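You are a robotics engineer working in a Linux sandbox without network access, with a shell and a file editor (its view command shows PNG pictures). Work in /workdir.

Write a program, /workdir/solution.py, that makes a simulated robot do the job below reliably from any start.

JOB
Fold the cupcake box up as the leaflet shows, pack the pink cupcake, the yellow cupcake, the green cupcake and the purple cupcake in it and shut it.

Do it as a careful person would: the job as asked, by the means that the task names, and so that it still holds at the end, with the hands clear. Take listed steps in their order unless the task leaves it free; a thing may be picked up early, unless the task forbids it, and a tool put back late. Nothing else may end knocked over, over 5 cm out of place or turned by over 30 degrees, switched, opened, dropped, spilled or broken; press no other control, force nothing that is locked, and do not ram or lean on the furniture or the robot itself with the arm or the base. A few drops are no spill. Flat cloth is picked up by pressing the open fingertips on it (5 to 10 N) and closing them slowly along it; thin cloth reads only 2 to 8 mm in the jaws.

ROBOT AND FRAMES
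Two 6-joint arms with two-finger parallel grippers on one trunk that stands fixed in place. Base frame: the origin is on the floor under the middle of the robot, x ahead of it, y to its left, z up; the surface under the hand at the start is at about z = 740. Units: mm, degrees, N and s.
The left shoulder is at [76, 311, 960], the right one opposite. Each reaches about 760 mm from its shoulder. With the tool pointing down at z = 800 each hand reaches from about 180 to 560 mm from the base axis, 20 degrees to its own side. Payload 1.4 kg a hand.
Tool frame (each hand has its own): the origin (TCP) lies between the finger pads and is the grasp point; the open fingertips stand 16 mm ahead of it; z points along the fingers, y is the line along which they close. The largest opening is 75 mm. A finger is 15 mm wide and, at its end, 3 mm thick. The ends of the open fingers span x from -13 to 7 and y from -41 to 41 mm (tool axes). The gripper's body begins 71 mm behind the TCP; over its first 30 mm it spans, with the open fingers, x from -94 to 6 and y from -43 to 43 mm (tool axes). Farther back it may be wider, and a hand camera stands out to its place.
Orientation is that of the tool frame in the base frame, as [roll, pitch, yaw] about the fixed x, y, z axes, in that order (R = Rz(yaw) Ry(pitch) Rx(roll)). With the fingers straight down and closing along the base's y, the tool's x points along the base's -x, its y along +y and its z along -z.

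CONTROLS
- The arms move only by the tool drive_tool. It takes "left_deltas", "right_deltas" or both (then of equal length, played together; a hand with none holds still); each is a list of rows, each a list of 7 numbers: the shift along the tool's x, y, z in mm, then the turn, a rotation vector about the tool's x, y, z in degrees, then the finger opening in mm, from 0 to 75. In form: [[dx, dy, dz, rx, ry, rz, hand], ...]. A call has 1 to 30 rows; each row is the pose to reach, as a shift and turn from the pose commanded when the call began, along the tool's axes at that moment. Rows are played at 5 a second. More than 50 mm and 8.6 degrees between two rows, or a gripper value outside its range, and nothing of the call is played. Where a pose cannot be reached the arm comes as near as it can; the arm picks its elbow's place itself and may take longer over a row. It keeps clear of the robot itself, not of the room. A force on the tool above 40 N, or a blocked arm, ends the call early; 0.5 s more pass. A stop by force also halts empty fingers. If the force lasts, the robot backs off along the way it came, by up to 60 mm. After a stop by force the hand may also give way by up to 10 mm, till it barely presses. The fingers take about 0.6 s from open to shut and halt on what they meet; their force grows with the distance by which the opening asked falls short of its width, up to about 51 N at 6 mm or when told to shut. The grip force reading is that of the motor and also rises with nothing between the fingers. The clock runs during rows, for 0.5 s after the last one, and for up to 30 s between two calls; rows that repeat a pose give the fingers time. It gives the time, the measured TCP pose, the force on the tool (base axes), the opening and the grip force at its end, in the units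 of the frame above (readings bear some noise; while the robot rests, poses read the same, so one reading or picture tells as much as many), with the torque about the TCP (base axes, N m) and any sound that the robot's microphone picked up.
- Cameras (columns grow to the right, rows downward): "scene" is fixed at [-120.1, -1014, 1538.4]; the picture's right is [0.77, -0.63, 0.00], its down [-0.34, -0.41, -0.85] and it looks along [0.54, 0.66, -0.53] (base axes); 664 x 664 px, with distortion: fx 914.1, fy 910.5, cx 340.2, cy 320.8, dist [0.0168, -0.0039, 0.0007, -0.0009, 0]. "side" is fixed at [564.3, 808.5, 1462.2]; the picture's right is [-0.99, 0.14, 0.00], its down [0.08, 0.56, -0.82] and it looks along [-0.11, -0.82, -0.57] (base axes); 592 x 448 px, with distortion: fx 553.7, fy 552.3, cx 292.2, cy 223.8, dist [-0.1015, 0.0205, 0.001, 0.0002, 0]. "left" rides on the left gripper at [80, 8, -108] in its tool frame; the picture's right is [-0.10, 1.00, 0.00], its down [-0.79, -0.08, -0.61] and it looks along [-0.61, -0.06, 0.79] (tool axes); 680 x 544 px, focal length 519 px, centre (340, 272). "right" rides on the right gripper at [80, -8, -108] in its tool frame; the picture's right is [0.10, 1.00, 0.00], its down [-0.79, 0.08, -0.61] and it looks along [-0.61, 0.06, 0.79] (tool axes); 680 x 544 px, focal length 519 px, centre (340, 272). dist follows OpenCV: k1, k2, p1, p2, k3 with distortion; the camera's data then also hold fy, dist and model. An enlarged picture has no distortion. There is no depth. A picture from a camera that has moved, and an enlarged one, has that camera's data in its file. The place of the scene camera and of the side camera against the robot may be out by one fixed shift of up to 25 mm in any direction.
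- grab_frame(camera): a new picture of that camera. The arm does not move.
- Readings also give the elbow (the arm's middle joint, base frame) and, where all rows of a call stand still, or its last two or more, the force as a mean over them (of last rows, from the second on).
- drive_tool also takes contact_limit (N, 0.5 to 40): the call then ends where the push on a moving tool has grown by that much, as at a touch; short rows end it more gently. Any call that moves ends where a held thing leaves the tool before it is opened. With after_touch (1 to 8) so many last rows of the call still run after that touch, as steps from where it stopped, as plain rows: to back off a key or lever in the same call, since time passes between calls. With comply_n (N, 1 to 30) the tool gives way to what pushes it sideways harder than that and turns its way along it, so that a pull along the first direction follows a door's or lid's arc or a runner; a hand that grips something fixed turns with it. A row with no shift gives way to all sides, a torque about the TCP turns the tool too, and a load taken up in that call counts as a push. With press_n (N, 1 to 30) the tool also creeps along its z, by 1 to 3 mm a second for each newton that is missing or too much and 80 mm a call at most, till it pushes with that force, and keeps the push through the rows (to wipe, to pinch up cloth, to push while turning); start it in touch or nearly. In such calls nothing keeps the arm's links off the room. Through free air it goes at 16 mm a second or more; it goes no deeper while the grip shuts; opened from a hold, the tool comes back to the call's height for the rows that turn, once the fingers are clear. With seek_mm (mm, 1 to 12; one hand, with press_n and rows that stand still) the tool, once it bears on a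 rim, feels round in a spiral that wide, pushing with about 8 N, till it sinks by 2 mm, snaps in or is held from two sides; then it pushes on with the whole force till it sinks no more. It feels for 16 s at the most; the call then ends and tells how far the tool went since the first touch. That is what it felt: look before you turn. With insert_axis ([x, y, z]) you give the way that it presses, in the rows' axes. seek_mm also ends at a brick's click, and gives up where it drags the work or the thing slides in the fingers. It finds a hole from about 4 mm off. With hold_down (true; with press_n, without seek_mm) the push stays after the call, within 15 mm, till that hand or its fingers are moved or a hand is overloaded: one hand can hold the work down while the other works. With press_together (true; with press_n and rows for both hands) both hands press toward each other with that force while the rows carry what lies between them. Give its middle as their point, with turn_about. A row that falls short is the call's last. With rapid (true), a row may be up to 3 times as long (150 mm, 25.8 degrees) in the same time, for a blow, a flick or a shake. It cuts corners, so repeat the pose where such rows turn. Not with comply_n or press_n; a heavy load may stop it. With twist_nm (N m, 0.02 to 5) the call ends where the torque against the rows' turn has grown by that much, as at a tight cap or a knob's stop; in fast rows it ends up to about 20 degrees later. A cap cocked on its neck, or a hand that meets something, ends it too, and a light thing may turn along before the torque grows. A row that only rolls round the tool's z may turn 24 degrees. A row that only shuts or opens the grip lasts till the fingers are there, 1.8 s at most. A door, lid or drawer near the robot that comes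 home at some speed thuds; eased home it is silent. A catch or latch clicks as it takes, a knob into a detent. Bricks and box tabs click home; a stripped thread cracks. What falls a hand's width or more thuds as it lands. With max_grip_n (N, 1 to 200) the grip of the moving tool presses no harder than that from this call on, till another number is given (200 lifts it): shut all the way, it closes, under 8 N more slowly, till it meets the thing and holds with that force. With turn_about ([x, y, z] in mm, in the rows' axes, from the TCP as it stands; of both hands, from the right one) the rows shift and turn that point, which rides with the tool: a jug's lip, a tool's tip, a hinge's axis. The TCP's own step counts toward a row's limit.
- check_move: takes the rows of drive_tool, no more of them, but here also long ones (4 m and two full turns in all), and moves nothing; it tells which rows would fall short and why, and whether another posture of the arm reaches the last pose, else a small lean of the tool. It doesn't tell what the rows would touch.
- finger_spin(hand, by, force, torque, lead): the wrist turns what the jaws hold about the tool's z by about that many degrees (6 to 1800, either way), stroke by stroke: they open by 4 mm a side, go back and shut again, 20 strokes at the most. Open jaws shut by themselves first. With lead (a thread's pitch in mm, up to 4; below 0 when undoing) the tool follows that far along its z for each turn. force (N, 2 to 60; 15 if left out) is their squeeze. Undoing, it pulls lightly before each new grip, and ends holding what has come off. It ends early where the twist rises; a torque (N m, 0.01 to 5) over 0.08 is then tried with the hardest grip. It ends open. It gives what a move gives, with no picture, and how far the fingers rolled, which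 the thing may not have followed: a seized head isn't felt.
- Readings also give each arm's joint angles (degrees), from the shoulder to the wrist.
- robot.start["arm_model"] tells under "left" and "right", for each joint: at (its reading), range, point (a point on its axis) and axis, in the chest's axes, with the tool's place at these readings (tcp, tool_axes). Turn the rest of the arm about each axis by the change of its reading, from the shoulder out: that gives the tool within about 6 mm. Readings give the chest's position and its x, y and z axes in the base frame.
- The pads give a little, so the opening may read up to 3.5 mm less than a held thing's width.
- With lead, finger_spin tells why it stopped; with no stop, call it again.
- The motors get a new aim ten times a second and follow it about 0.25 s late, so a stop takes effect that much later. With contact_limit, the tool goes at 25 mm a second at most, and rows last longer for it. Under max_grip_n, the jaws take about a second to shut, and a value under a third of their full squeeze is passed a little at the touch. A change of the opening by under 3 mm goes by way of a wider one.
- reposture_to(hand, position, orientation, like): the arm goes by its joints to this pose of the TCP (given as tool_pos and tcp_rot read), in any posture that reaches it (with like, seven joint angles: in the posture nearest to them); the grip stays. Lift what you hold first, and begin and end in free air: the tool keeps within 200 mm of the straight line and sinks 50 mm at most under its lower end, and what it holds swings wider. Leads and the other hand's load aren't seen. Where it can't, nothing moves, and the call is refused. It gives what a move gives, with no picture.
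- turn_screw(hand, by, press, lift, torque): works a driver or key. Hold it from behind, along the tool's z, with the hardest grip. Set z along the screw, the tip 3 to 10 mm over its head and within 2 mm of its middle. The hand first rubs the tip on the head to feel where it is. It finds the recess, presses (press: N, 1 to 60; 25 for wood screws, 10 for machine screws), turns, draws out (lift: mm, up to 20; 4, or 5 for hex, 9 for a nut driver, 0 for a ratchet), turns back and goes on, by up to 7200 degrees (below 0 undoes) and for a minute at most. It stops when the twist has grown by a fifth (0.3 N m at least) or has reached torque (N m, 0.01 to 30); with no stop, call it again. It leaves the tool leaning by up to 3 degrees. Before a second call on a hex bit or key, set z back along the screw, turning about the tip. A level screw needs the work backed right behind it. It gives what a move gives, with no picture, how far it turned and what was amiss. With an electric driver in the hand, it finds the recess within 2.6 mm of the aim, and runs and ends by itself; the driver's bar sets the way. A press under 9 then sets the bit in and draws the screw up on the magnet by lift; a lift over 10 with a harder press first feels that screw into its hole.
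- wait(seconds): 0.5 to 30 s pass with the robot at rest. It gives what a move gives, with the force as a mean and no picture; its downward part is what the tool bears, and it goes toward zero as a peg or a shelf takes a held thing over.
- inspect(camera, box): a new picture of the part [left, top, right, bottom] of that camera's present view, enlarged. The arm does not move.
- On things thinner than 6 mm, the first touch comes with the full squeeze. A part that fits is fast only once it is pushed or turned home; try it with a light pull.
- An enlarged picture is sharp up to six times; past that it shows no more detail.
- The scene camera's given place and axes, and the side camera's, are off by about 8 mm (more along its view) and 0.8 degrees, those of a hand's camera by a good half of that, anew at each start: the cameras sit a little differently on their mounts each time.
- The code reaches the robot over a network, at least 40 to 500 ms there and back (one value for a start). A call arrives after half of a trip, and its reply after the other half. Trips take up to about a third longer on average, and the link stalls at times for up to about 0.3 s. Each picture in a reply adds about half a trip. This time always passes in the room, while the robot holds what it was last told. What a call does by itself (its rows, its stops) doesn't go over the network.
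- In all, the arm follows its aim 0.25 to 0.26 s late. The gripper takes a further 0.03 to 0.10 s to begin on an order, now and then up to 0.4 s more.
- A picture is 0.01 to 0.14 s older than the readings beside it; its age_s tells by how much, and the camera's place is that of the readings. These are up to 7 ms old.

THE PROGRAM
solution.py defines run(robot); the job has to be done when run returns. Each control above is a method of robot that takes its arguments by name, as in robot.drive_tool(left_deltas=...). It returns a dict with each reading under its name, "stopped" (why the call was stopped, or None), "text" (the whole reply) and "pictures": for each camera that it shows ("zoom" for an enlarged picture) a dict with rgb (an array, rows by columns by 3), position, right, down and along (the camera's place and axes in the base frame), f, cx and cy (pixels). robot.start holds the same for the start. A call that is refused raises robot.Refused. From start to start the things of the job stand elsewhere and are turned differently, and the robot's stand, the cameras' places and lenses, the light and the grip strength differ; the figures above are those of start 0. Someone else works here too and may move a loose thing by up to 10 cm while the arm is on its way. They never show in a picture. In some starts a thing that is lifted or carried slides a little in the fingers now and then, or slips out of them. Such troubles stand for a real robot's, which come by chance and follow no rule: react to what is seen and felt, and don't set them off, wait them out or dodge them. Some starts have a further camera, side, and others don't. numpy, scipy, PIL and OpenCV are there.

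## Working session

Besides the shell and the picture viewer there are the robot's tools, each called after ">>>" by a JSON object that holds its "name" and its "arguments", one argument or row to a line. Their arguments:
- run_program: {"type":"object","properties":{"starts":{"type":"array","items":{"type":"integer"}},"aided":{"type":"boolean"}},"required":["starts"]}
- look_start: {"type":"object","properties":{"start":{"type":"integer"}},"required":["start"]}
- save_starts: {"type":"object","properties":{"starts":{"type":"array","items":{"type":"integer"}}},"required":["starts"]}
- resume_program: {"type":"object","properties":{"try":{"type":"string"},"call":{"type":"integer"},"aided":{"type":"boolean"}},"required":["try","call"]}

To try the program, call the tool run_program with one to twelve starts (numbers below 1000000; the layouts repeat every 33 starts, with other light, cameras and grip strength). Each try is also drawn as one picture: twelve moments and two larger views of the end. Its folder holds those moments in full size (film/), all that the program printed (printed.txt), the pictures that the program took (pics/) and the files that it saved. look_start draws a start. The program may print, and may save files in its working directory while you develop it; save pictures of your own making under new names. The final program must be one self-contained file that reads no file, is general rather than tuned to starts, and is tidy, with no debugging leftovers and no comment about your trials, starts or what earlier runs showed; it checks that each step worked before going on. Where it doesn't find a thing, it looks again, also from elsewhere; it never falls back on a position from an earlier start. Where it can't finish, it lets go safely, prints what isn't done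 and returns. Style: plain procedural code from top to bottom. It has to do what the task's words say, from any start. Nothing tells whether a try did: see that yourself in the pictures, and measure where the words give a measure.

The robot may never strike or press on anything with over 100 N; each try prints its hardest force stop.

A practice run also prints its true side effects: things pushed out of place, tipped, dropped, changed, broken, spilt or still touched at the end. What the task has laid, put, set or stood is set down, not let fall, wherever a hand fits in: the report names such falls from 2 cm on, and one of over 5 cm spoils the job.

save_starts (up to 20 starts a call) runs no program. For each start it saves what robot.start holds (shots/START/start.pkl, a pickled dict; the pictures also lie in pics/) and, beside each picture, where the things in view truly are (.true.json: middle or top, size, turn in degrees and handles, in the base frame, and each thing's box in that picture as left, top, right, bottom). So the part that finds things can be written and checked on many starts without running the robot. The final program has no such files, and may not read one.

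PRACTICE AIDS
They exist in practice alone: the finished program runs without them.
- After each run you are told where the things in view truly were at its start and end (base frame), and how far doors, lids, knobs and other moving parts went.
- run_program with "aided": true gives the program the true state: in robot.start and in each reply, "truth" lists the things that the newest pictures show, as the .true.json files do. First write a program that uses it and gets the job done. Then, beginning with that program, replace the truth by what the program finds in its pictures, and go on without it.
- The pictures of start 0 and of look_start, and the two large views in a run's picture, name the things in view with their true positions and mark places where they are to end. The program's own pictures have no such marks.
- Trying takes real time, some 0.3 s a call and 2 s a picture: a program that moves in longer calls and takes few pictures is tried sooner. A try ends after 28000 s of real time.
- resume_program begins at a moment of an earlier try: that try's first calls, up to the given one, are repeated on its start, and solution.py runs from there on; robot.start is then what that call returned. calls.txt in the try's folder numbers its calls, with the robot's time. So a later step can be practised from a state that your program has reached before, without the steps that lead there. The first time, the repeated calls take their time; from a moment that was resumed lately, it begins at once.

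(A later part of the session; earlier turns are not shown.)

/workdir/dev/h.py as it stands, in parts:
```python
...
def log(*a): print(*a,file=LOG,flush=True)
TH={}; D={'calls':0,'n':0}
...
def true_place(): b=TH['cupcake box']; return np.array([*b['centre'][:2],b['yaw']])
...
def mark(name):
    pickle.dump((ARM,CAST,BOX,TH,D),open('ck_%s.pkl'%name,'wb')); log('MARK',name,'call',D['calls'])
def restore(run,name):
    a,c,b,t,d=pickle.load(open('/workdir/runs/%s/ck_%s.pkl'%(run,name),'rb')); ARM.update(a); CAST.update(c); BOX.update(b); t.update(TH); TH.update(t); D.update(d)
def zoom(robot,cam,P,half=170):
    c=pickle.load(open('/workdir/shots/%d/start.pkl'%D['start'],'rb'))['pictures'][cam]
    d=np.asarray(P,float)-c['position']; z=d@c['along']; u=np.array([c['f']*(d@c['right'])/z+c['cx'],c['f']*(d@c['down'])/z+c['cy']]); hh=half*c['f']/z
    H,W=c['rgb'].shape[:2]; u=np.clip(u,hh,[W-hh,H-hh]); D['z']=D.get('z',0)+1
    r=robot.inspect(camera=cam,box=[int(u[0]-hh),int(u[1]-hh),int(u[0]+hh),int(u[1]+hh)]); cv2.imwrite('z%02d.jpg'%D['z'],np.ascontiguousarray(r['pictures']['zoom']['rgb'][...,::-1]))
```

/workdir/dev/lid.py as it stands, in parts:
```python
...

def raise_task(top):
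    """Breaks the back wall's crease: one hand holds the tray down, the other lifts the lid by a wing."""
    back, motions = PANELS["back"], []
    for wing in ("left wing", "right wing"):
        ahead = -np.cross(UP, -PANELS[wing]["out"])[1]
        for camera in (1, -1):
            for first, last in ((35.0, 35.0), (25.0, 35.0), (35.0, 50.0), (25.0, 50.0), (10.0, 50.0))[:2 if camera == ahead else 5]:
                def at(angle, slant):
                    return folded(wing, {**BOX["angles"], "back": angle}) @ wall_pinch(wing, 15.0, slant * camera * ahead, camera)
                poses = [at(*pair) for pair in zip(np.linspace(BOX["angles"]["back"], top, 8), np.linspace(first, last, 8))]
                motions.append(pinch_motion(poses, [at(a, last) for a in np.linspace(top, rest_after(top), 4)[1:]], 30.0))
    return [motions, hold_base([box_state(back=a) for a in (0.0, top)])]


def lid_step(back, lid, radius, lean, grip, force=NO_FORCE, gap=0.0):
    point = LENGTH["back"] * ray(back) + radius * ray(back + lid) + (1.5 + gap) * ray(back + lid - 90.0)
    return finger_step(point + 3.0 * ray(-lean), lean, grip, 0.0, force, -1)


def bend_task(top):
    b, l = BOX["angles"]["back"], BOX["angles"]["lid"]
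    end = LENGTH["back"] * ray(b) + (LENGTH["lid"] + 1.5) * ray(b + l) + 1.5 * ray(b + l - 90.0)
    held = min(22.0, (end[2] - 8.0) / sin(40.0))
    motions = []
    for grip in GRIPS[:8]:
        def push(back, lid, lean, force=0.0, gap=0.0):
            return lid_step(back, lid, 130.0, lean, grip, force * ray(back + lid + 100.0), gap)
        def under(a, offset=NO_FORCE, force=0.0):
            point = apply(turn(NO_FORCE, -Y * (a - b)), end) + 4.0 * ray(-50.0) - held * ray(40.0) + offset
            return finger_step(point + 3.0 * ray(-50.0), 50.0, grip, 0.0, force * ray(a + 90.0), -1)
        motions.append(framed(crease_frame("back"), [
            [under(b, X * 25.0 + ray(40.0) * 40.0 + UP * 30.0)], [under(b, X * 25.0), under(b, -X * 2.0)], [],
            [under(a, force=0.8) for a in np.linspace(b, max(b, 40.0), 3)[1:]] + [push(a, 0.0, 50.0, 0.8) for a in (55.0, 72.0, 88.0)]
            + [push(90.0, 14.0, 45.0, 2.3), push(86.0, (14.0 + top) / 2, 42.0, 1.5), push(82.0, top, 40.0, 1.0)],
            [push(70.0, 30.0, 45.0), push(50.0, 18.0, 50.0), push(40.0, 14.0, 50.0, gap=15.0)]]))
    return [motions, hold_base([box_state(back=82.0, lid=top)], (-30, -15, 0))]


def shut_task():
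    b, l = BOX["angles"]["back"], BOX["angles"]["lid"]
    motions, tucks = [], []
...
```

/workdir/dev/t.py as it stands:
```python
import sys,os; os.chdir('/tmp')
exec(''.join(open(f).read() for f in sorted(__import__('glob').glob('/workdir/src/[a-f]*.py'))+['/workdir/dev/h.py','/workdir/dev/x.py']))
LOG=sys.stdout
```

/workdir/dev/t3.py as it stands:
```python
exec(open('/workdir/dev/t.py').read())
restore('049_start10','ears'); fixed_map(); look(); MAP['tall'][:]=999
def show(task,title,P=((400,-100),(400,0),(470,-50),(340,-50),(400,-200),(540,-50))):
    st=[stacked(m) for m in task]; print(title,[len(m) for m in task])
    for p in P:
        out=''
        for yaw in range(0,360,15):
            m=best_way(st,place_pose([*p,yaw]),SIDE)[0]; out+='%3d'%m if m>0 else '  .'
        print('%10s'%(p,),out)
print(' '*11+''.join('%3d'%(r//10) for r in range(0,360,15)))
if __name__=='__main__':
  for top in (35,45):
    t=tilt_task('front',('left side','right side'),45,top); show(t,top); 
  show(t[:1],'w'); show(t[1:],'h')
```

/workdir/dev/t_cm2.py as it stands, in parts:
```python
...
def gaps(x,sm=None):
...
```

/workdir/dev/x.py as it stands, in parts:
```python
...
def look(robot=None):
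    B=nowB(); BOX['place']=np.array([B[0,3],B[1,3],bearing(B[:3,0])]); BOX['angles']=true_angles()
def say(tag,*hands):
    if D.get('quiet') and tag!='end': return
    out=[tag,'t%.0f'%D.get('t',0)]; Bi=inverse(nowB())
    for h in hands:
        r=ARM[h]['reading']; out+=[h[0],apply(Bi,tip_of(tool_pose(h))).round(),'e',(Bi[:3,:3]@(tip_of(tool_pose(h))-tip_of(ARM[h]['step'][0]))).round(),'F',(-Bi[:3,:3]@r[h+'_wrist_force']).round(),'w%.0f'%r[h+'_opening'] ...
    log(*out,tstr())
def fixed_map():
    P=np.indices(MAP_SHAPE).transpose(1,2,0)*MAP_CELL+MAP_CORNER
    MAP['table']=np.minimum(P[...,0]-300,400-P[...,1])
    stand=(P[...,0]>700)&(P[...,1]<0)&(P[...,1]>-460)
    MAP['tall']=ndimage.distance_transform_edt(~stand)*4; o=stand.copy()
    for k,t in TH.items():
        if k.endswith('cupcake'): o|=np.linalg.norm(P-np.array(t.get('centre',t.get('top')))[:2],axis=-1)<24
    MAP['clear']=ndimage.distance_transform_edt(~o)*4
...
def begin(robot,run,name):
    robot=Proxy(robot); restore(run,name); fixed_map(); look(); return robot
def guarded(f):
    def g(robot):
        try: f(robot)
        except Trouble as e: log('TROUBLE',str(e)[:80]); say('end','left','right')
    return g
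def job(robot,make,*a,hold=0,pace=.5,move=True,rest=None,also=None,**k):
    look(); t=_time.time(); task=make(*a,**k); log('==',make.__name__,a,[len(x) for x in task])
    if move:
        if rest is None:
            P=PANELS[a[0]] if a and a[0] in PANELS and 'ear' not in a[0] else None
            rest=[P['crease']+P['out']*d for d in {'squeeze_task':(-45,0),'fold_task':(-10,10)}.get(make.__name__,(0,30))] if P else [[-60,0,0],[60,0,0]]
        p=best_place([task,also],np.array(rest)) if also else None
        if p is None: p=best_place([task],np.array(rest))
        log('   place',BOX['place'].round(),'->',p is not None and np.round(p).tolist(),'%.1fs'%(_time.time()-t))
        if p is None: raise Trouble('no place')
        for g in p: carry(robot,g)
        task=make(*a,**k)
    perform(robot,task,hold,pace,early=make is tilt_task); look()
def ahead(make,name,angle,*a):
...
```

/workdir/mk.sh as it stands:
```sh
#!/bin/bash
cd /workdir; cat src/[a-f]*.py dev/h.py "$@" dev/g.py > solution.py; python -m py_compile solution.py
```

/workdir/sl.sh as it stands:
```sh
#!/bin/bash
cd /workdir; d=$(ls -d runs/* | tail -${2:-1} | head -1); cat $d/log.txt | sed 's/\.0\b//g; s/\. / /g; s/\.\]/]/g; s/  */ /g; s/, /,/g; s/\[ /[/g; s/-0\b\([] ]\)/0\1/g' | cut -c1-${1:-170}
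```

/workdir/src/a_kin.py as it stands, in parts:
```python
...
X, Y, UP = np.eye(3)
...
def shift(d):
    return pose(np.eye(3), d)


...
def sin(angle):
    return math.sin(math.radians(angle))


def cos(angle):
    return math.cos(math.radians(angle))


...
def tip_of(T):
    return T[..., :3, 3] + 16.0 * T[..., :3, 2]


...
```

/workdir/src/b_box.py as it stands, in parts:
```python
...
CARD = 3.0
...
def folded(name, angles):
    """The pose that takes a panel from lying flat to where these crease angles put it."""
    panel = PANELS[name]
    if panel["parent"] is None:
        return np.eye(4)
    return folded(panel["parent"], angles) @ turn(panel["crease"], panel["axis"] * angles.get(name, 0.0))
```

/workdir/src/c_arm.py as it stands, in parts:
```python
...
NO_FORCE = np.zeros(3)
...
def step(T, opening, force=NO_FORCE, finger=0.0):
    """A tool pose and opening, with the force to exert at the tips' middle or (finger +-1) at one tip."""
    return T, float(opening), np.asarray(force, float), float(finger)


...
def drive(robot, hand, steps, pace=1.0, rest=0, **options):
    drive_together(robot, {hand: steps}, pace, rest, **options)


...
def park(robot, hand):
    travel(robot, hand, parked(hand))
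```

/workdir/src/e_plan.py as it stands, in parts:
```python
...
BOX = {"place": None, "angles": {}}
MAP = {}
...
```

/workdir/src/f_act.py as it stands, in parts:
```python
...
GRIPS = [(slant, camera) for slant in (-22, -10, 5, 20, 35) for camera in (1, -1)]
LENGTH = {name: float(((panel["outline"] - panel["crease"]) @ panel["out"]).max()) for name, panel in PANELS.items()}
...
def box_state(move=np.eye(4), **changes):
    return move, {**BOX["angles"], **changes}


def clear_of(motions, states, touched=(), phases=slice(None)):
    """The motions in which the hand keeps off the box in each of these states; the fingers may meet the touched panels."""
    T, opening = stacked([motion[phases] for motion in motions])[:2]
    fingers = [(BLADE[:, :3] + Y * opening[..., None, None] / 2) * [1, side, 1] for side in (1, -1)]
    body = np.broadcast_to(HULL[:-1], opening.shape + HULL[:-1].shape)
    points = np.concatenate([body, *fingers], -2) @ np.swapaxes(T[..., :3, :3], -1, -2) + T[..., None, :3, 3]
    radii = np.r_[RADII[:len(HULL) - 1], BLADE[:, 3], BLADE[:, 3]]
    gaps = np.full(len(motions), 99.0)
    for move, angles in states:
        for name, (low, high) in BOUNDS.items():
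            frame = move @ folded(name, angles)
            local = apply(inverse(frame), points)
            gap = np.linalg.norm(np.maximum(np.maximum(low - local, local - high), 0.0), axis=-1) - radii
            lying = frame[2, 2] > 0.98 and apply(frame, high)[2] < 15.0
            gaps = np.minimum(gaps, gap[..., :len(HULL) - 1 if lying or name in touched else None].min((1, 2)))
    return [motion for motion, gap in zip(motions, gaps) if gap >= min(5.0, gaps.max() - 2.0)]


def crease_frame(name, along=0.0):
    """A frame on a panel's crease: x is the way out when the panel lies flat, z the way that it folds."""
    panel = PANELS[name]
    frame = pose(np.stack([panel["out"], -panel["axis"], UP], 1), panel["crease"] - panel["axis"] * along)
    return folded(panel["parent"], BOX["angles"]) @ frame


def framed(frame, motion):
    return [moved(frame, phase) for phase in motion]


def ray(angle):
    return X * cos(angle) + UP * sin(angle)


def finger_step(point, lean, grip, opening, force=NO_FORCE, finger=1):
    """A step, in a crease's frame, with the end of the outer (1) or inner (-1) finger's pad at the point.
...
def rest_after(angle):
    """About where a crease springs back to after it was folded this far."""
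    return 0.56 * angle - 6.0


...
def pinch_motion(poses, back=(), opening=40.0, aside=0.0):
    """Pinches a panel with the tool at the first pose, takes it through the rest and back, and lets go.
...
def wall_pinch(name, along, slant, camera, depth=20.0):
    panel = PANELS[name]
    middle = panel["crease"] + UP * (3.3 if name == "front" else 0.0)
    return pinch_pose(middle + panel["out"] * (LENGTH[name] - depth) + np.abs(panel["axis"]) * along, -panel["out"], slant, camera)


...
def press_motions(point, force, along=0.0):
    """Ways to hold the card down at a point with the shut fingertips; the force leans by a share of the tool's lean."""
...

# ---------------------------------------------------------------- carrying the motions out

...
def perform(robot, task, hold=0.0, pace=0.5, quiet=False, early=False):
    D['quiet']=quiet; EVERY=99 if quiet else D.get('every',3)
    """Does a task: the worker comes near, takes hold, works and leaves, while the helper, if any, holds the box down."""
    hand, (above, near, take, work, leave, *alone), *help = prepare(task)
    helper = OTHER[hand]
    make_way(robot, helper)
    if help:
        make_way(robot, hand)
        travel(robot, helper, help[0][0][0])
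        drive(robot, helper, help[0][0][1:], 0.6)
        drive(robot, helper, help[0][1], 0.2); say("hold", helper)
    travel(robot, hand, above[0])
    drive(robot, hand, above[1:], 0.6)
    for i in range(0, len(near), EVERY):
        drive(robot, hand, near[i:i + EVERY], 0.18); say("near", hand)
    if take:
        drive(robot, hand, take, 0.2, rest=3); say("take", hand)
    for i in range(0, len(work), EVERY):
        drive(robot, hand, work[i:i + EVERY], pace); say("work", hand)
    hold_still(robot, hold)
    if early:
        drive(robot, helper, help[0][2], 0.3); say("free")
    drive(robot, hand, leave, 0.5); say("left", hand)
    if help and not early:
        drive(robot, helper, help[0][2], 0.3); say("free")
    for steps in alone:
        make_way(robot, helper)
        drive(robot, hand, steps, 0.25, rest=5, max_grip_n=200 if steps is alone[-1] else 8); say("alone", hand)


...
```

```bash
cd /workdir
python - <<'EOF'
s=open('src/f_act.py').read()
i=s.index("# ---------------------------------------------------------------- carrying the motions out")
s=s[:i]+'''def raise_task(top):
    """Breaks the back wall's crease: one hand holds the tray down, the other lifts the lid by a wing."""
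    motions = []
    for wing, ahead in (("left wing", -1), ("right wing", 1)):
        for camera, first, last in ((1, 35, 35), (-1, 35, 35), (1, 22, 35), (-1, 22, 35), (-ahead, 35, 48), (-ahead, 10, 35)):
            angles = [*np.linspace(BOX["angles"]["back"], top, 6), top * 0.7, rest_after(top)]
            slants = [*np.linspace(first, last, 6), last, last]
            poses = [folded(wing, {**BOX["angles"], "back": angle}) @ wall_pinch(wing, 15.0, slant * camera * ahead, camera)
                     for angle, slant in zip(angles, slants)]
            motions.append(pinch_motion(poses[:6], poses[6:], 30.0))
    return [motions, clear_of([motion for x in (-25, 25) for motion in press_motions([x, -10.0, CARD], -UP * 14.0, 0.35)], [box_state()])]


def shut_motion(back, lid, grip):
    """The shut fingers slip under the lid's end, stand the back wall up, and push the lid over and home."""
    def at(back, lid, radius, off):
        return LENGTH["back"] * ray(back) + radius * ray(back + lid) + off * ray(back + lid - 90.0)

    def under(angle, offset=NO_FORCE, force=0.0):
        point = at(angle, lid, LENGTH["lid"] + 1.5, 1.5) + 7.0 * ray(-50.0) - held * ray(40.0) + offset
        return finger_step(point, 50.0, grip, 0.0, force * ray(angle + 90.0), -1)

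    def push(back, lid, lean, force, radius=75.0, off=0.0):
        point = at(back, lid, radius, 1.5 + off) + 3.0 * ray(-lean)
        return finger_step(point, lean, grip, 0.0, force * ray(back + lid + 90.0) - X * 0.5 * (20.0 < lid < 70.0), -1)

    held = min(22.0, (at(back, lid, LENGTH["lid"], 0.0)[2] - 8.0) / sin(40.0))
    stand = [under(angle, force=0.8) for angle in np.linspace(back, max(back, 42.0 - lid), 3)[1:]]
    stand += [push(60.0, lid, 50.0, 0.8, 125.0), push(78.0, lid, 50.0, 1.0, 95.0), push(90.0, max(lid, 14.0), 45.0, 3.0)]
    return [[under(back, X * 25.0 + ray(40.0) * 40.0 + UP * 30.0)], [under(back, X * 25.0), under(back, -X * 2.0)],
            stand + [push(90.0, angle, 59.0 - angle / 2, 1.3) for angle in (38.0, 54.0, 67.0)],
            [push(90.0, 80.0, 18.0, 3.0)],
            [push(90.0, 86.0, 15.0, 6.0), push(90.0, 90.0, 15.0, 10.0), push(90.0, 90.0, 15.0, 0.0), push(90.0, 90.0, 15.0, 0.0, off=60.0)]]


def tuck_motion(flap, grip):
    """The shut fingers back the front wall up while the lid comes over, and then push the lid's flap in behind it."""
    def at(point, force=NO_FORCE):
        return finger_step(point + X * 3.0, 40.0, grip, 0.0, force, -1)

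    def on_flap(angle, off=0.0, force=0.0):
        root = X * (LENGTH["lid"] * sin(67.0) - 163.0) + UP * (LENGTH["back"] + LENGTH["lid"] * cos(67.0))
        return at(root + 32.0 * ray(23.0 - angle) + (1.5 + off) * ray(113.0 - angle), force * ray(-67.0 - angle))

    return [[at(X * 40.0 + UP * 100.0), at(X * 15.0 + UP * 42.0)], [at(X * 1.5 + UP * 42.0)],
            [at(X * 25.0 + UP * 75.0), at(X * 45.0 + UP * 110.0)],
            [at(X * 45.0 + UP * 50.0), at(X * 50.0 + UP * 125.0), on_flap(flap, 18.0)]
            + [on_flap(angle, force=(angle - flap) / 18.0) for angle in np.linspace(flap, 103.0, 4)] + [at(-X * 14.0 + UP * 72.0, -X * 2.5)]]


def shut_task():
    angles = BOX["angles"]
    return [[framed(crease_frame("back"), shut_motion(angles["back"], angles["lid"], grip)) for grip in GRIPS[:8]],
            [framed(crease_frame("front"), tuck_motion(angles["flap"], grip)) for grip in GRIPS[:8]]]


'''+s[i:]
s=s.replace('''    if take:
        drive(robot, hand, take, 0.2, rest=3); say("take", hand)
''','''    for i in range(0, len(take), EVERY if help and help[0][3:] else 99):
        drive(robot, hand, take[i:i + (EVERY if help and help[0][3:] else 99)], 0.25, rest=3); say("take", hand)
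    for steps in help[0][3:] if help else ():
        for i in range(0, len(steps), EVERY):
            drive(robot, helper, steps[i:i + EVERY], 0.25); say("tuck", helper)
''')
open('src/f_act.py','w').write(s)
EOF
cat > dev/t6.py <<'EOF'
__name__='x'; exec(open('/workdir/dev/t3.py').read())
TH.clear(); restore('063_start10','righ'); look(); fixed_map(); MAP['tall'][:]=999
P=((400,-250),(400,-100),(400,0),(480,-200),(480,-100),(480,0))
t=raise_task(50); print([ (tip_of(m[1][0][0]).round(), m[1][0][0][:3,2].round(1).tolist()) for m in t[0][::3]]); show(t,'raise',P[1:3])
BOX['angles'].update(back=12,flap=52)
t=shut_task(); show(t,'shut',P)
EOF
time python dev/t6.py
cat > dev/e17.py <<'EOF'
def run(robot):
    robot=begin(robot,'063_start10','left'); D['start']=10; D['every']=9
    for w,top,goal in (('flap',172,40),('right wing',158,87)):
        job(robot,tilt_task,w,55,hold=2,also=ahead(fold_task,w,20,104,45))
        for i in range(2):
            if BOX['angles'][w]<40: job(robot,fold_task,w,95 if w=='flap' else 104,45,hold=0 if w=='flap' else 5)
        for i in range(3):
            if 45<BOX['angles'][w]<goal: job(robot,squeeze_task,w,top,hold=8,pace=.3)
    mark('up')
    job(robot,raise_task,50,hold=2); park(robot,'left'); park(robot,'right'); look(); mark('raised')
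    D['every']=1
    job(robot,shut_task,pace=.2); park(robot,'left'); park(robot,'right'); say('end'); robot.wait(seconds=30); robot.grab_frame(camera='scene'); say('end'); mark('shut')
    zoom(robot,'scene',[*true_place()[:2],790],150)
run=guarded(run)
EOF
sed -i 's/early=make is tilt_task/early=make in(tilt_task,shut_task)/' dev/x.py; ./mk.sh dev/x.py dev/e17.py
```

```text
             0  1  3  4  6  7  9 10 12 13 15 16 18 19 21 22 24 25 27 28 30 31 33 34
[(array([-73., 242.,  27.]), [0.0, -0.6, -0.8]), (array([-73., 242.,  27.]), [0.0, -0.4, -0.9]), (array([ 71., 242.,  27.]), [0.0, -0.6, -0.8]), (array([ 71., 242.,  27.]), [0.0, -0.4, -0.9])]
raise [12, 78]
(400, -100)  11  9  7  .  .  .  .  .  .  .  7 10  6  4  .  .  .  .  .  .  .  1  7 10
  (400, 0)  11  9  9  .  .  .  .  .  .  0  9 10 10  5  5  .  .  .  .  .  .  .  8  8
shut [8, 8]
(400, -250)   .  .  .  .  .  .  .  .  .  .  .  .  .  .  .  .  .  .  .  .  .  .  .  .
(400, -100)   2  1  .  .  .  .  .  .  .  .  .  4  0  .  .  .  .  .  .  .  .  .  .  1
  (400, 0)   2  2  .  .  .  .  .  .  .  .  .  4  1  1  .  .  .  .  .  .  .  .  .  1
(480, -200)   .  .  .  .  .  .  .  .  .  .  .  .  .  .  .  .  .  .  .  .  .  .  .  .
(480, -100)   0  1  .  .  .  .  .  .  .  .  .  .  .  .  .  .  .  .  .  .  .  .  .  1
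  (480, 0)   2  1  .  .  .  .  .  .  .  .  .  .  1  .  .  .  .  .  .  .  .  .  .  .
real	0m9.401s
user	0m9.143s
sys	0m0.329s
```

```bash
cd /workdir; python - <<'EOF'
s=open('src/f_act.py').read()
s=s.replace("push(90.0, angle, 59.0 - angle / 2, 1.3)","push(90.0, angle, 52.0 - angle / 4, 1.3)").replace("[push(90.0, 80.0, 18.0, 3.0)]","[push(90.0, 80.0, 33.0, 3.0)]")
s=s.replace("[push(90.0, 86.0, 15.0, 6.0), push(90.0, 90.0, 15.0, 10.0), push(90.0, 90.0, 15.0, 0.0), push(90.0, 90.0, 15.0, 0.0, off=60.0)]","[push(90.0, 86.0, 30.0, 6.0), push(90.0, 90.0, 30.0, 10.0), push(90.0, 90.0, 30.0, 0.0), push(90.0, 90.0, 30.0, 0.0, off=60.0)]")
open('src/f_act.py','w').write(s)
EOF
python dev/t6.py | tail -7; ./mk.sh dev/x.py dev/e17.py
```

```text
shut [8, 8]
(400, -250)   7  .  .  .  .  .  .  .  .  .  .  .  .  .  .  .  .  .  .  .  .  .  .  .
(400, -100)  12  9  .  .  .  .  .  .  .  .  .  4 11  .  .  .  .  .  .  .  .  .  . 12
  (400, 0)  12 10  .  .  .  .  .  .  .  .  . 10 12 12  .  .  .  .  .  .  .  .  . 12
(480, -200)   .  6  .  .  .  .  .  .  .  .  .  8  .  .  .  .  .  .  .  .  .  .  .  .
(480, -100)  12 12  .  .  .  .  .  .  .  .  .  9 10  .  .  .  .  .  .  .  .  .  .  7
  (480, 0)  12 13  .  .  .  .  .  .  .  .  . 10 11  .  .  .  .  .  .  .  .  .  .  .
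```

>>> {"name": "resume_program", "arguments": {
  "try": "063_start10",
  "call": 313,
  "aided": true
}}

```text
start 10: the program ran to its end; ended at 1267 s after 120 calls; force stops 0; side effects: none; picture: runs/066_start10/film.png
truly, at the start (base frame, mm): cupcake box middle [413.0, -6.0, 741.0], turned 173.0 degrees; pink cupcake middle [633.0, 80.0, 761.0], turned -125.0 degrees; cupcake box inside top [413.0, -8.0, 743.0], turned 173.0 degrees; yellow cupcake middle [400.0, 282.0, 761.0], turned 117.0 degrees; green cupcake middle [640.0, 235.0, 761.0], turned -166.0 degrees; purple cupcake middle [444.0, 352.0, 761.0], turned 5.0 degrees; cupcake box right back ear middle [297.0, -99.0, 741.0], turned to 0.0 degrees (shut 90.0, open 0.0); cupcake box right side middle [311.0, 7.0, 741.0], turned to -0.0 degrees (shut 90.0, open 0.0); cupcake box back wall middle [399.0, -113.0, 741.0], turned to -0.0 degrees (shut 90.0, open 0.0); cupcake box right lid wing middle [293.0, -207.0, 741.0], turned to 0.0 degrees (shut 90.0, open 0.0); cupcake box right front ear middle [325.0, 114.0, 741.0], turned to -0.0 degrees (shut 90.0, open 0.0); cupcake box lid middle [385.0, -215.0, 741.0], turned to -0.0 degrees (shut 90.0, open 0.0); cupcake box front wall middle [427.0, 101.0, 741.0], turned to -0.0 degrees (shut 90.0, open 0.0); cupcake box inner wall middle [435.0, 160.0, 741.0], turned to -0.0 degrees (shut 90.0, open 0.0); cupcake box wall top middle [431.0, 131.0, 741.0], turned to -0.0 degrees (shut 90.0, open 0.0); cupcake box left back ear middle [501.0, -126.0, 741.0], turned to 0.0 degrees (shut 90.0, open 0.0)
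truly, at the end (base frame, mm): cupcake box middle [413.0, 188.0, 741.0], turned 178.0 degrees; pink cupcake middle [635.0, 79.0, 761.0], turned -126.0 degrees; cupcake box inside top [413.0, 186.0, 743.0], turned 178.0 degrees; yellow cupcake middle [400.0, 293.0, 761.0], turned 115.0 degrees; green cupcake middle [640.0, 235.0, 761.0], turned -166.0 degrees; purple cupcake middle [444.0, 352.0, 761.0], turned 5.0 degrees; cupcake box wall top middle [416.0, 266.0, 795.0], turned to 85.5 degrees (shut 90.0, open 0.0); cupcake box right front ear middle [369.0, 268.0, 767.0], turned to 89.6 degrees (shut 90.0, open 0.0); cupcake box front wall middle [416.0, 270.0, 768.0], turned to 89.5 degrees (shut 90.0, open 0.0); cupcake box inner wall middle [416.0, 263.0, 769.0], turned to 93.7 degrees (shut 90.0, open 0.0); cupcake box right side middle [337.0, 191.0, 768.0], turned to 91.0 degrees (shut 90.0, open 0.0); cupcake box left side middle [489.0, 185.0, 768.0], turned to 91.3 degrees (shut 90.0, open 0.0); cupcake box right back ear middle [364.0, 112.0, 767.0], turned to 91.1 degrees (shut 90.0, open 0.0); cupcake box lid flap middle [404.0, -52.0, 897.0], turned to 45.3 degrees (shut 90.0, open 0.0); cupcake box left back ear middle [457.0, 109.0, 767.0], turned to 92.8 degrees (shut 90.0, open 0.0); cupcake box back wall middle [409.0, 86.0, 759.0], turned to 40.2 degrees (shut 90.0, open 0.0)
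truly, parts that move: cupcake box right back ear turns from 90 (shut) to 0 (open) degrees: 0 at the start, 0 to 96.8 on the way, 91.1 at the end; cupcake box right side turns from 90 (shut) to 0 (open) degrees: -0 at the start, -0 to 91.5 on the way, 91 at the end; cupcake box back wall turns from 90 (shut) to 0 (open) degrees: -0 at the start, -1.6 to 90.7 on the way, 40.2 at the end; cupcake box right lid wing turns from 90 (shut) to 0 (open) degrees: 0 at the start, -0.1 to 152.3 on the way, 90.7 at the end; cupcake box right front ear turns from 90 (shut) to 0 (open) degrees: -0 at the start, -0 to 90.1 on the way, 89.6 at the end; cupcake box lid turns from 90 (shut) to 0 (open) degrees: -0 at the start, -7.3 to 6.2 on the way, 1.2 at the end; cupcake box front wall turns from 90 (shut) to 0 (open) degrees: -0 at the start, -0 to 90.5 on the way, 89.5 at the end; cupcake box inner wall turns from 90 (shut) to 0 (open) degrees: -0 at the start, -0 to 93.7 on the way, 93.7 at the end
```

```bash
cd /workdir; ./sl.sh 150 | grep -v '^near\|^hold\|^free\| way\| place'
```

```text
== tilt_task ('flap',55) [39,47]
 carried 1 [486 -390 15]
take t900 r [40 -84 37] e [0 -5 3] F [1 2 -1] w9 T=89 
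work t905 r [37 -21 323] e [-1 -2 2] F [1 1 -1] w9 box(461,-281,979,14 t55) L=2 P=55 
left t917 r [22 -88 79] e [2 0 -2] F [0 0 2] w40 box(490,-392,742,13 t0) L=0 P=29 T=88 
== fold_task ('flap',95,45) [8]
take t930 r [2 301 20] e [1 1 -3] F [-1 0 -3] w3 box(489,-392,742,13 t0) P=48 
work t934 r [3 282 26] e [2 2 -3] F [2 -1 -3] w3 box(489,-393,742,13 t0) P=94 
left t937 r [2 302 71] e [-1 1 -4] F [0 0 0] w35 box(488,-397,742,13 t0) P=46 
== tilt_task ('right wing',55) [39,37]
 carried 1 [482 -360 44]
 carried 1 [396 -150 -151]
take t994 l [-77 -42 37] e [0 -2 2] F [0 1 0] w2 
work t998 l [-19 -43 145] e [-4 -3 3] F [1 2 -1] w2 box(377,-174,802,-152 t53) rw=49 ls=92 
left t1008 l [-79 -61 79] e [2 1 -2] F [0 -1 -1] w40 box(400,-165,742,-153 t0) L=0 rw=26 
== fold_task ('right wing',104,45) [8]
take t1020 r [94 224 21] e [-3 1 1] F [-1 0 -3] w2 box(409,-163,742,-152 t0) rw=44 
work t1024 r [68 224 31] e [-3 1 4] F [-3 2 -5] w2 box(412,-163,742,-153 t0) L=-1 rw=103 
left t1034 r [91 220 71] e [-1 -2 -3] F [1 0 1] w36 box(414,-163,741,-153 t0) L=0 rw=59 
== squeeze_task ('right wing',158) [3]
 carried 1 [364 -276 -150]
work t1058 r [34 225 14] e [0 -3 0] F [-5 1 -19] w34 box(368,-286,742,-152 t0) rw=135 
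work t1059 r [33 224 14] e [0 -4 0] F [-5 0 -19] w30 rw=141 
left t1072 r [74 226 75] e [0 -2 -4] F [0 -1 1] w75 rw=84 
== squeeze_task ('right wing',158) [4]
work t1083 r [24 224 15] e [-1 -3 1] F [-2 0 -19] w37 rw=145 
work t1084 r [24 225 13] e [0 -2 0] F [-3 1 -18] w34 rw=152 
left t1097 r [62 226 75] e [-1 -1 -4] F [-1 -1 1] w75 rw=91 
MARK up call 385
== raise_task (50,) [12,78]
 carried 1 [405 1 180]
take t1161 r [-76 243 29] e [-3 1 2] F [0 -1 -2] w2 
work t1165 r [-71 181 132] e [2 16 -9] F [-4 -3 5] w2 box(414,-10,742,179 t0) lw=88 L=-7 
left t1171 r [-72 241 126] e [2 -1 -4] F [3 0 0] w30 box(414,-10,741,179 t0) lw=88 
MARK raised call 403
== shut_task () [8,8]
take t1196 r [-2 253 84] e [-3 -2 0] F [1 -1 0] w0 box(415,-8,742,179 t1) L=2 
take t1199 r [-1 225 124] e [-2 -1 1] F [0 -1 0] w0 box(415,-9,743,179 t1) L=5 
take t1201 r [0 174 153] e [-1 -1 1] F [1 -1 0] w0 box(415,-14,755,179 t10) L=6 
take t1204 r [-2 112 149] e [-4 0 4] F [1 0 0] w0 box(416,-18,783,179 t29) L=2 B=34 
take t1206 r [4 60 131] e [1 -4 3] F [0 -3 0] w0 box(417,-15,779,179 t28) L=0 B=81 T=86 I=93 
take t1208 r [5 54 123] e [-13 10 8] F [-1 -6 -4] w0 box(428,-5,777,-176 t26) L=0 B=90 rbe=91 F=90 
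take t1210 r [5 66 102] e [-21 27 2] F [-2 -8 -4] w0 box(434,7,765,-172 t17) lbe=94 rbe=94 
take t1211 r [4 77 75] e [-18 40 -11] F [-1 -9 -2] w0 box(432,12,750,-174 t6) lbe=97 rbe=97 
tuck t1213 l [0 -88 45] e [0 -8 -8] F [1 2 1] w0 box(415,41,755,179 t7) lbe=95 rbe=95 
tuck t1215 l [1 27 125] e [1 0 -4] F [-1 0 0] w0 box(418,153,741,176 t0) L=1 P=45 B=54 lbe=93 rbe=91 
tuck t1217 l [-1 62 122] e [2 0 0] F [0 0 -1] w0 
tuck t1218 l [-4 69 108] e [-1 0 3] F [0 -1 -1] w0 
tuck t1219 l [-1 74 96] e [2 -1 0] F [-3 0 -1] w0 
tuck t1220 l [1 85 90] e [4 3 1] F [0 0 0] w0 
tuck t1221 l [0 101 91] e [3 9 5] F [-2 0 0] w0 
tuck t1222 l [-5 102 85] e [-1 11 10] F [2 -1 0] w0 
work t1223 r [1 188 59] e [7 7 -10] F [1 0 0] w0 box(417,159,741,177 t0) B=52 
left t1228 r [-8 207 113] e [0 1 -3] F [0 0 1] w0 box(413,186,741,178 t0) B=50 
end t1236 box(413,188,741,178 t0) F=90 
end t1266 
MARK shut call 432
```

```bash
cd /workdir; python - <<'EOF'
s=open('src/f_act.py').read()
i=s.index("def shut_motion"); j=s.index("def tuck_motion")
s=s[:i]+'''def lid_point(back, lid, radius, off=0.0):
    """A point off the lid's outer face, in the frame of the back wall's crease."""
    return LENGTH["back"] * ray(back) + radius * ray(back + lid) + (1.5 + off) * ray(back + lid - 90.0)


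def lid_step(back, lid, radius, lean, grip, force=0.0, off=0.0):
    push = force * ray(back + lid + 90.0) - X * 0.5 * (30.0 < lid < 70.0)
    return finger_step(lid_point(back, lid, radius, off) + 3.0 * ray(-lean), lean, grip, 0.0, push, -1)


def bend_motion(back, lid, grip):
    """The shut fingers slip under the lid's end, stand the back wall up against the ears and break the lid's crease."""
    def under(angle, offset=NO_FORCE, force=0.0):
        point = lid_point(angle, lid, LENGTH["lid"] + 1.5) + 7.0 * ray(-50.0) - held * ray(40.0) + offset
        return finger_step(point, 50.0, grip, 0.0, force * ray(angle + 90.0), -1)

    held = min(22.0, (lid_point(back, lid, LENGTH["lid"])[2] - 6.5) / sin(40.0))
    stand = [under(angle, force=0.8) for angle in np.linspace(back, max(back, 42.0 - lid), 3)[1:]]
    stand += [lid_step(*state, 130.0, 48.0, grip, force) for *state, force in ((65.0, lid, 1.0), (88.0, lid, 1.0), (90.0, 14.0, 2.3), (90.0, 26.0, 1.5))]
    leave = [lid_step(*state, 130.0, 50.0, grip, 0.0, off) for *state, off in ((70.0, 16.0, 0.0), (50.0, 10.0, 0.0), (40.0, 6.0, 15.0))]
    return [[under(back, X * 25.0 + ray(40.0) * 40.0 + UP * 30.0)], [under(back, X * 25.0), under(back, -X * 2.0)], [],
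            stand, leave + [step(shift(X * 40.0 + UP * 40.0) @ leave[-1][0], 0.0)]]


def bend_task():
    angles = BOX["angles"]
    holds = [motion for x in (-30, 0, 30) for y in (-20, -5) for motion in press_motions([x, y, CARD], -UP * 16.0, 0.35)]
    return [[framed(crease_frame("back"), bend_motion(angles["back"], angles["lid"], grip)) for grip in GRIPS[:8]],
            clear_of(holds, [box_state(back=90.0, lid=26.0)])]


def shut_motion(back, lid, grip):
    """The shut fingers push the lid over, wait while its flap is tucked in, and press it home."""
    near = lid_step(back, lid, 130.0, 50.0, grip, off=25.0)
    over = [lid_step(max(back, 62.0), lid + 3.0, 110.0, 50.0, grip, 0.7), lid_step(max(back, 76.0), lid + 10.0, 80.0, 48.0, grip, 0.9),
            lid_step(90.0, max(lid + 10.0, 28.0), 75.0, 45.0, grip, 1.2)]
    return [[step(shift(X * 30.0 + UP * 50.0) @ near[0], 0.0)], [near, lid_step(back, lid, 130.0, 50.0, grip, off=4.0)],
            over + [lid_step(90.0, angle, 75.0, 52.0 - angle / 4, grip, 1.3) for angle in (54.0, 67.0)],
            [lid_step(90.0, 80.0, 75.0, 33.0, grip, 3.0)],
            [lid_step(90.0, angle, 75.0, 30.0, grip, force, off) for angle, force, off in ((86, 6, 0), (90, 10, 0), (90, 0, 0), (90, 0, 60))]]


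'''+s[j:]
s=s.replace("    return [motion for motion, gap in zip(motions, gaps) if gap >= min(5.0, gaps.max() - 2.0)]","    if gaps.max() < 3: log('   best gap %.0f' % gaps.max())\n    return [motion for motion, gap in zip(motions, gaps) if gap >= min(5.0, gaps.max() - 2.0)]")
open('src/f_act.py','w').write(s)
EOF
cat > dev/t6.py <<'EOF'
__name__='x'; exec(open('/workdir/dev/t3.py').read())
TH.clear(); restore('066_start10','raised'); look(); fixed_map(); MAP['tall'][:]=999; print(BOX['angles'])
P=((400,-250),(400,-100),(400,0),(480,-200),(480,-100),(480,0))
t=bend_task(); print([ (tip_of(m[1][0][0]).round(), m[1][0][0][:3,2].round(1).tolist()) for m in t[1][::3]]); show(t,'bend',P)
EOF
time python dev/t6.py
```

```text
             0  1  3  4  6  7  9 10 12 13 15 16 18 19 21 22 24 25 27 28 30 31 33 34
{'left wing': 88.4, 'lid': -1.8, 'flap': 45.8, 'back': 17.1, 'left back ear': 91.7, 'right wing': 90.9, 'right back ear': 90.0, 'left side': 91.4, 'right side': 91.1, 'left front ear': 89.6, 'rim': 86.8, 'inner': 92.4, 'front': 89.5, 'right front ear': 89.6}
   best gap -1
[(array([-30., -20.,   4.]), [0.0, 0.4, -0.9]), (array([ 0., -5.,  4.]), [-0.3, 0.3, -0.9])]
bend [8, 6]
(400, -250)   8  6  .  .  .  .  .  .  .  .  .  .  .  .  .  .  .  .  .  .  .  .  .  6
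(400, -100)   8  7  .  .  .  .  .  .  .  .  .  2  2  .  .  .  .  .  .  .  .  .  .  7
  (400, 0)   8  7  .  .  .  .  .  .  .  .  .  5  4  3  .  .  .  .  .  .  .  .  .  5
(480, -200)   7  9  7  .  .  .  .  .  .  .  .  .  .  .  .  .  .  .  .  .  .  .  .  6
(480, -100)   7  8  7  .  .  .  .  .  .  .  4  3  2  .  .  .  .  .  .  .  .  .  .  6
  (480, 0)   7  8  7  .  .  .  .  .  .  .  6  5  4  .  .  .  .  .  .  .  .  .  .  .
real	0m1.830s
user	0m1.797s
sys	0m0.182s
```

```bash
cd /workdir; cat > dev/t7.py <<'EOF'
__name__='x'; exec(open('/workdir/dev/t3.py').read())
TH.clear(); restore('066_start10','raised'); look(); fixed_map(); MAP['tall'][:]=999
for L in (20,26):
  for x in (0,25,50):
    for y in (-45,-30,-10,10,30):
        print(L,x,y,end=''); m=clear_of(press_motions([x,y,CARD],-UP*16),[box_state(back=90,lid=L)]); print('  n',len(m),m[0][1][0][0][:3,2].round(2).tolist(),m[0][1][0][0][:3,0].round(1).tolist())
EOF
python dev/t7.py | paste -s | sed 's/\t\(2[06] \)/\n\1/g'
```

```text
             0  1  3  4  6  7  9 10 12 13 15 16 18 19 21 22 24 25 27 28 30 31 33 34
20 0 -45   best gap -4	  n 4 [0.29, 0.29, -0.91] [0.7, -0.7, -0.0]
20 0 -30   best gap -2	  n 1 [0.0, 0.56, -0.83] [-0.0, -0.8, -0.6]
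20 0 -10   best gap -2	  n 1 [0.0, 0.69, -0.72] [-0.0, -0.7, -0.7]
20 0 10   best gap -1	  n 2 [0.29, 0.29, -0.91] [-0.7, 0.7, -0.0]
20 0 30   best gap 1	  n 1 [0.0, 0.24, -0.97] [0.0, 1.0, 0.2]
20 25 -45   best gap -1	  n 2 [-0.17, -0.17, -0.97] [0.7, 0.7, -0.2]
20 25 -30   best gap -2	  n 2 [0.0, 0.24, -0.97] [1.0, -0.0, -0.0]
20 25 -10   best gap 1	  n 1 [-0.17, 0.17, -0.97] [0.7, 0.7, 0.0]
20 25 10  n 1 [-0.29, 0.29, -0.91] [0.7, 0.7, -0.0]
20 25 30   best gap -2	  n 1 [0.49, 0.49, -0.72] [-0.7, 0.7, -0.0]
20 50 -45   best gap 1	  n 2 [0.24, -0.0, -0.97] [1.0, -0.0, 0.2]
20 50 -30  n 1 [0.0, 0.24, -0.97] [1.0, -0.0, -0.0]
20 50 -10   best gap 2	  n 2 [-0.17, 0.17, -0.97] [0.7, 0.7, 0.0]
20 50 10   best gap -5	  n 4 [-0.17, 0.17, -0.97] [0.7, 0.7, 0.0]
20 50 30   best gap -4	  n 1 [0.0, 0.24, -0.97] [0.0, 1.0, 0.2]
26 0 -45   best gap -6	  n 4 [0.0, 0.56, -0.83] [1.0, -0.0, -0.0]
26 0 -30   best gap -7	  n 10 [0.29, 0.29, -0.91] [-0.7, 0.7, -0.0]
26 0 -10   best gap -6	  n 2 [0.29, 0.29, -0.91] [-0.7, 0.7, -0.0]
26 0 10   best gap -5	  n 3 [0.0, 0.24, -0.97] [0.0, 1.0, 0.2]
26 0 30   best gap -3	  n 2 [0.49, 0.49, -0.72] [-0.7, 0.7, -0.0]
26 25 -45   best gap -3	  n 2 [0.0, 0.24, -0.97] [1.0, -0.0, -0.0]
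26 25 -30   best gap -3	  n 1 [0.0, 0.41, -0.91] [1.0, -0.0, -0.0]
26 25 -10   best gap -3	  n 2 [0.0, 0.41, -0.91] [1.0, -0.0, -0.0]
26 25 10   best gap -6	  n 3 [0.0, 0.24, -0.97] [0.0, 1.0, 0.2]
26 25 30   best gap -2	  n 1 [0.49, 0.49, -0.72] [-0.7, 0.7, -0.0]
26 50 -45   best gap -2	  n 1 [0.0, 0.24, -0.97] [1.0, -0.0, -0.0]
26 50 -30   best gap 1	  n 1 [0.0, 0.41, -0.91] [1.0, -0.0, -0.0]
26 50 -10   best gap -2	  n 1 [0.0, 0.56, -0.83] [1.0, -0.0, -0.0]
26 50 10   best gap -5	  n 3 [0.0, 0.24, -0.97] [0.0, 1.0, 0.2]
26 50 30   best gap -6	  n 2 [-0.69, 0.0, -0.72] [0.0, 1.0, -0.0]
```

```bash
cd /workdir; python - <<'EOF'
s=open('src/f_act.py').read()
s=s.replace("""    holds = [motion for x in (-30, 0, 30) for y in (-20, -5) for motion in press_motions([x, y, CARD], -UP * 16.0, 0.35)]
""","""    holds = [motion for x in (-40, -20, 20, 40) for y in (-30, -15, 0) for motion in press_motions([x, y, CARD], -UP * 16.0, 0.35)]
""").replace("clear_of(holds, [box_state(back=90.0, lid=26.0)])","clear_of(holds, [box_state(back=90.0, lid=12.0)])")
open('src/f_act.py','w').write(s)
EOF
python dev/t6.py
cat > dev/e17.py <<'EOF'
def run(robot):
    robot=begin(robot,'066_start10','raised'); D['start']=10; D['every']=2
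    job(robot,bend_task,hold=3,pace=.3); park(robot,'left'); park(robot,'right'); look(); say('end'); mark('bent')
    D['every']=1
    job(robot,shut_task,pace=.2); park(robot,'left'); park(robot,'right'); say('end'); robot.wait(seconds=30); robot.grab_frame(camera='scene'); say('end'); mark('shut')
    zoom(robot,'scene',[*true_place()[:2],790],150)
run=guarded(run)
EOF
./mk.sh dev/x.py dev/e17.py
```

```text
             0  1  3  4  6  7  9 10 12 13 15 16 18 19 21 22 24 25 27 28 30 31 33 34
{'left wing': 88.4, 'lid': -1.8, 'flap': 45.8, 'back': 17.1, 'left back ear': 91.7, 'right wing': 90.9, 'right back ear': 90.0, 'left side': 91.4, 'right side': 91.1, 'left front ear': 89.6, 'rim': 86.8, 'inner': 92.4, 'front': 89.5, 'right front ear': 89.6}
[(array([-40., -30.,   3.]), [0.0, 0.0, -1.0]), (array([-40., -15.,   4.]), [0.0, 0.2, -1.0]), (array([-40.,   0.,   8.]), [0.0, 0.7, -0.7]), (array([ 40., -30.,   4.]), [0.0, 0.2, -1.0]), (array([40.,  0.,  4.]), [-0.2, 0.2, -1.0])]
bend [8, 14]
(400, -250)   7  2  .  .  .  .  .  .  .  .  .  .  .  .  .  .  .  .  .  .  .  .  .  5
(400, -100)   5  .  .  .  .  .  .  .  .  .  .  .  .  .  .  .  .  .  .  .  .  .  .  3
  (400, 0)   4  .  .  .  .  .  .  .  .  .  .  .  0  .  .  .  .  .  .  .  .  .  .  3
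(480, -200)   6  8  3  .  .  .  .  .  .  .  .  .  .  .  .  .  .  .  .  .  .  .  .  4
(480, -100)   5  7  3  .  .  .  .  .  .  .  .  .  .  .  .  .  .  .  .  .  .  .  .  3
  (480, 0)   4  6  2  .  .  .  .  .  .  .  1  1  0  .  .  .  .  .  .  .  .  .  .  .
```

>>> {"name": "resume_program", "arguments": {
  "try": "066_start10",
  "call": 403,
  "aided": true
}}

```text
start 10: the program ran to its end; ended at 1337 s after 47 calls; force stops 0; side effects: none; picture: runs/067_start10/film.png
truly, at the start (base frame, mm): cupcake box middle [413.0, -6.0, 741.0], turned 173.0 degrees; pink cupcake middle [633.0, 80.0, 761.0], turned -125.0 degrees; cupcake box inside top [413.0, -8.0, 743.0], turned 173.0 degrees; yellow cupcake middle [400.0, 282.0, 761.0], turned 117.0 degrees; green cupcake middle [640.0, 235.0, 761.0], turned -166.0 degrees; purple cupcake middle [444.0, 352.0, 761.0], turned 5.0 degrees; cupcake box right back ear middle [297.0, -99.0, 741.0], turned to 0.0 degrees (shut 90.0, open 0.0); cupcake box right side middle [311.0, 7.0, 741.0], turned to -0.0 degrees (shut 90.0, open 0.0); cupcake box back wall middle [399.0, -113.0, 741.0], turned to -0.0 degrees (shut 90.0, open 0.0); cupcake box right lid wing middle [293.0, -207.0, 741.0], turned to 0.0 degrees (shut 90.0, open 0.0); cupcake box right front ear middle [325.0, 114.0, 741.0], turned to -0.0 degrees (shut 90.0, open 0.0); cupcake box lid middle [385.0, -215.0, 741.0], turned to -0.0 degrees (shut 90.0, open 0.0); cupcake box front wall middle [427.0, 101.0, 741.0], turned to -0.0 degrees (shut 90.0, open 0.0); cupcake box inner wall middle [435.0, 160.0, 741.0], turned to -0.0 degrees (shut 90.0, open 0.0); cupcake box wall top middle [431.0, 131.0, 741.0], turned to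 -0.0 degrees (shut 90.0, open 0.0); cupcake box left back ear middle [501.0, -126.0, 741.0], turned to 0.0 degrees (shut 90.0, open 0.0)
truly, at the end (base frame, mm): cupcake box middle [506.0, -282.0, 741.0], turned 10.0 degrees; pink cupcake middle [635.0, 79.0, 761.0], turned -126.0 degrees; cupcake box inside top [506.0, -280.0, 743.0], turned 10.0 degrees; yellow cupcake middle [400.0, 283.0, 761.0], turned 118.0 degrees; green cupcake middle [640.0, 235.0, 761.0], turned -166.0 degrees; purple cupcake middle [444.0, 352.0, 761.0], turned 5.0 degrees; cupcake box left front ear middle [474.0, -367.0, 767.0], turned to 89.6 degrees (shut 90.0, open 0.0); cupcake box left side middle [432.0, -295.0, 768.0], turned to 91.3 degrees (shut 90.0, open 0.0); cupcake box wall top middle [520.0, -359.0, 795.0], turned to 86.6 degrees (shut 90.0, open 0.0); cupcake box left lid wing middle [411.0, -161.0, 860.0], turned to 85.5 degrees (shut 90.0, open 0.0); cupcake box front wall middle [521.0, -363.0, 768.0], turned to 89.5 degrees (shut 90.0, open 0.0); cupcake box inner wall middle [519.0, -356.0, 769.0], turned to 92.6 degrees (shut 90.0, open 0.0); cupcake box left back ear middle [447.0, -214.0, 767.0], turned to 91.7 degrees (shut 90.0, open 0.0); cupcake box lid flap middle [476.0, -106.0, 938.0], turned to 42.3 degrees (shut 90.0, open 0.0); cupcake box lid middle [480.0, -132.0, 848.0], turned to 19.6 degrees (shut 90.0, open 0.0); cupcake box back wall middle [489.0, -183.0, 760.0], turned to 44.8 degrees (shut 90.0, open 0.0)
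truly, parts that move: cupcake box right back ear turns from 90 (shut) to 0 (open) degrees: 0 at the start, 0 to 91.3 on the way, 91 at the end; cupcake box right side turns from 90 (shut) to 0 (open) degrees: -0 at the start, -0 to 91.3 on the way, 91 at the end; cupcake box back wall turns from 90 (shut) to 0 (open) degrees: -0 at the start, -0.5 to 90.6 on the way, 44.8 at the end; cupcake box right lid wing turns from 90 (shut) to 0 (open) degrees: 0 at the start, -0.1 to 152.3 on the way, 90.7 at the end; cupcake box right front ear turns from 90 (shut) to 0 (open) degrees: -0 at the start, -0 to -0 on the way, -0 at the end; cupcake box lid turns from 90 (shut) to 0 (open) degrees: -0 at the start, -7.3 to 39.5 on the way, 19.6 at the end; cupcake box front wall turns from 90 (shut) to 0 (open) degrees: -0 at the start, -0 to 90.5 on the way, 89.5 at the end; cupcake box inner wall turns from 90 (shut) to 0 (open) degrees: -0 at the start, -0 to 92.6 on the way, 92.6 at the end
```

```bash
cd /workdir; ./sl.sh 150 | grep -v '^free\| way'
```

```text
== bend_task () [8,14]
 place [404 1 180] -> [[404,1,180],[480,-160,15]] 10.7s
 carried 1 [479 -155 15]
hold t1224 r [-37 -16 2] e [3 -1 -2] F [-1 1 -17] w0 box(486,-167,741,14 t0) L=0 B=18 
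near t1232 l [0 269 46] e [0 1 1] F [1 0 0] w0 
work t1234 l [1 225 121] e [1 -1 -1] F [0 0 1] w0 L=5 
work t1238 l [0 94 188] e [0 0 4] F [1 -1 0] w0 L=10 B=80 
work t1240 l [0 28 177] e [0 -1 5] F [1 -1 0] w0 L=25 B=90 
left t1247 l [0 268 157] e [0 0 0] F [-1 0 0] w0 L=10 B=41 
end t1257 
MARK bent call 423
== shut_task () [8,8]
 place [479 -155 15] -> [] 0.1s
hold t1262 r [0 -91 43] e [0 -1 -2] F [-1 1 1] w0 box(485,-165,741,14 t0) 
near t1268 l [1 227 120] e [0 1 1] F [0 0 -1] w0 
near t1270 l [1 210 130] e [0 0 -2] F [0 0 2] w0 
take t1272 l [1 136 158] e [0 -2 5] F [1 -1 0] w0 box(485,-165,742,14 t0) L=12 B=64 
take t1275 l [2 87 139] e [2 -2 7] F [1 -2 0] w0 box(485,-165,741,14 t0) L=15 B=81 
take t1277 l [2 48 128] e [2 -1 7] F [1 -2 -2] w0 L=28 B=90 
take t1279 l [1 33 119] e [12 1 19] F [1 -5 -4] w0 box(495,-172,741,9 t0) L=39 
take t1281 l [0 32 118] e [23 5 32] F [0 -6 -6] w0 box(506,-177,741,2 t0) rbe=91 F=90 
tuck t1283 r [14 -107 55] e [1 0 2] F [2 -1 -1] w0 box(501,-187,741,2 t0) lw=88 F=90 
tuck t1285 r [13 -112 122] e [-1 0 -6] F [0 0 1] w0 
tuck t1286 r [8 -79 119] e [1 -1 -3] F [-3 2 1] w0 
tuck t1287 r [8 -73 104] e [2 -2 -1] F [-2 0 0] w0 box(501,-188,741,2 t0) 
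tuck t1288 r [1 -63 90] e [-3 2 -6] F [2 -1 -1] w0 
tuck t1289 r [-2 -52 85] e [-5 5 -4] F [-3 1 0] w0 
tuck t1290 r [-8 -35 84] e [-8 13 -1] F [-3 1 0] w0 
tuck t1291 r [-4 -38 82] e [-4 11 6] F [0 0 0] w0 
work t1293 l [0 37 112] e [17 -7 43] F [2 -5 -9] w0 box(502,-199,741,2 t0) P=42 lw=87 
left t1299 l [0 125 110] e [1 3 -7] F [-1 1 -1] w0 box(506,-277,741,10 t0) L=22 lw=86 B=60 
end t1306 box(506,-282,741,10 t0) L=20 B=45 
end t1337 
MARK shut call 449
```

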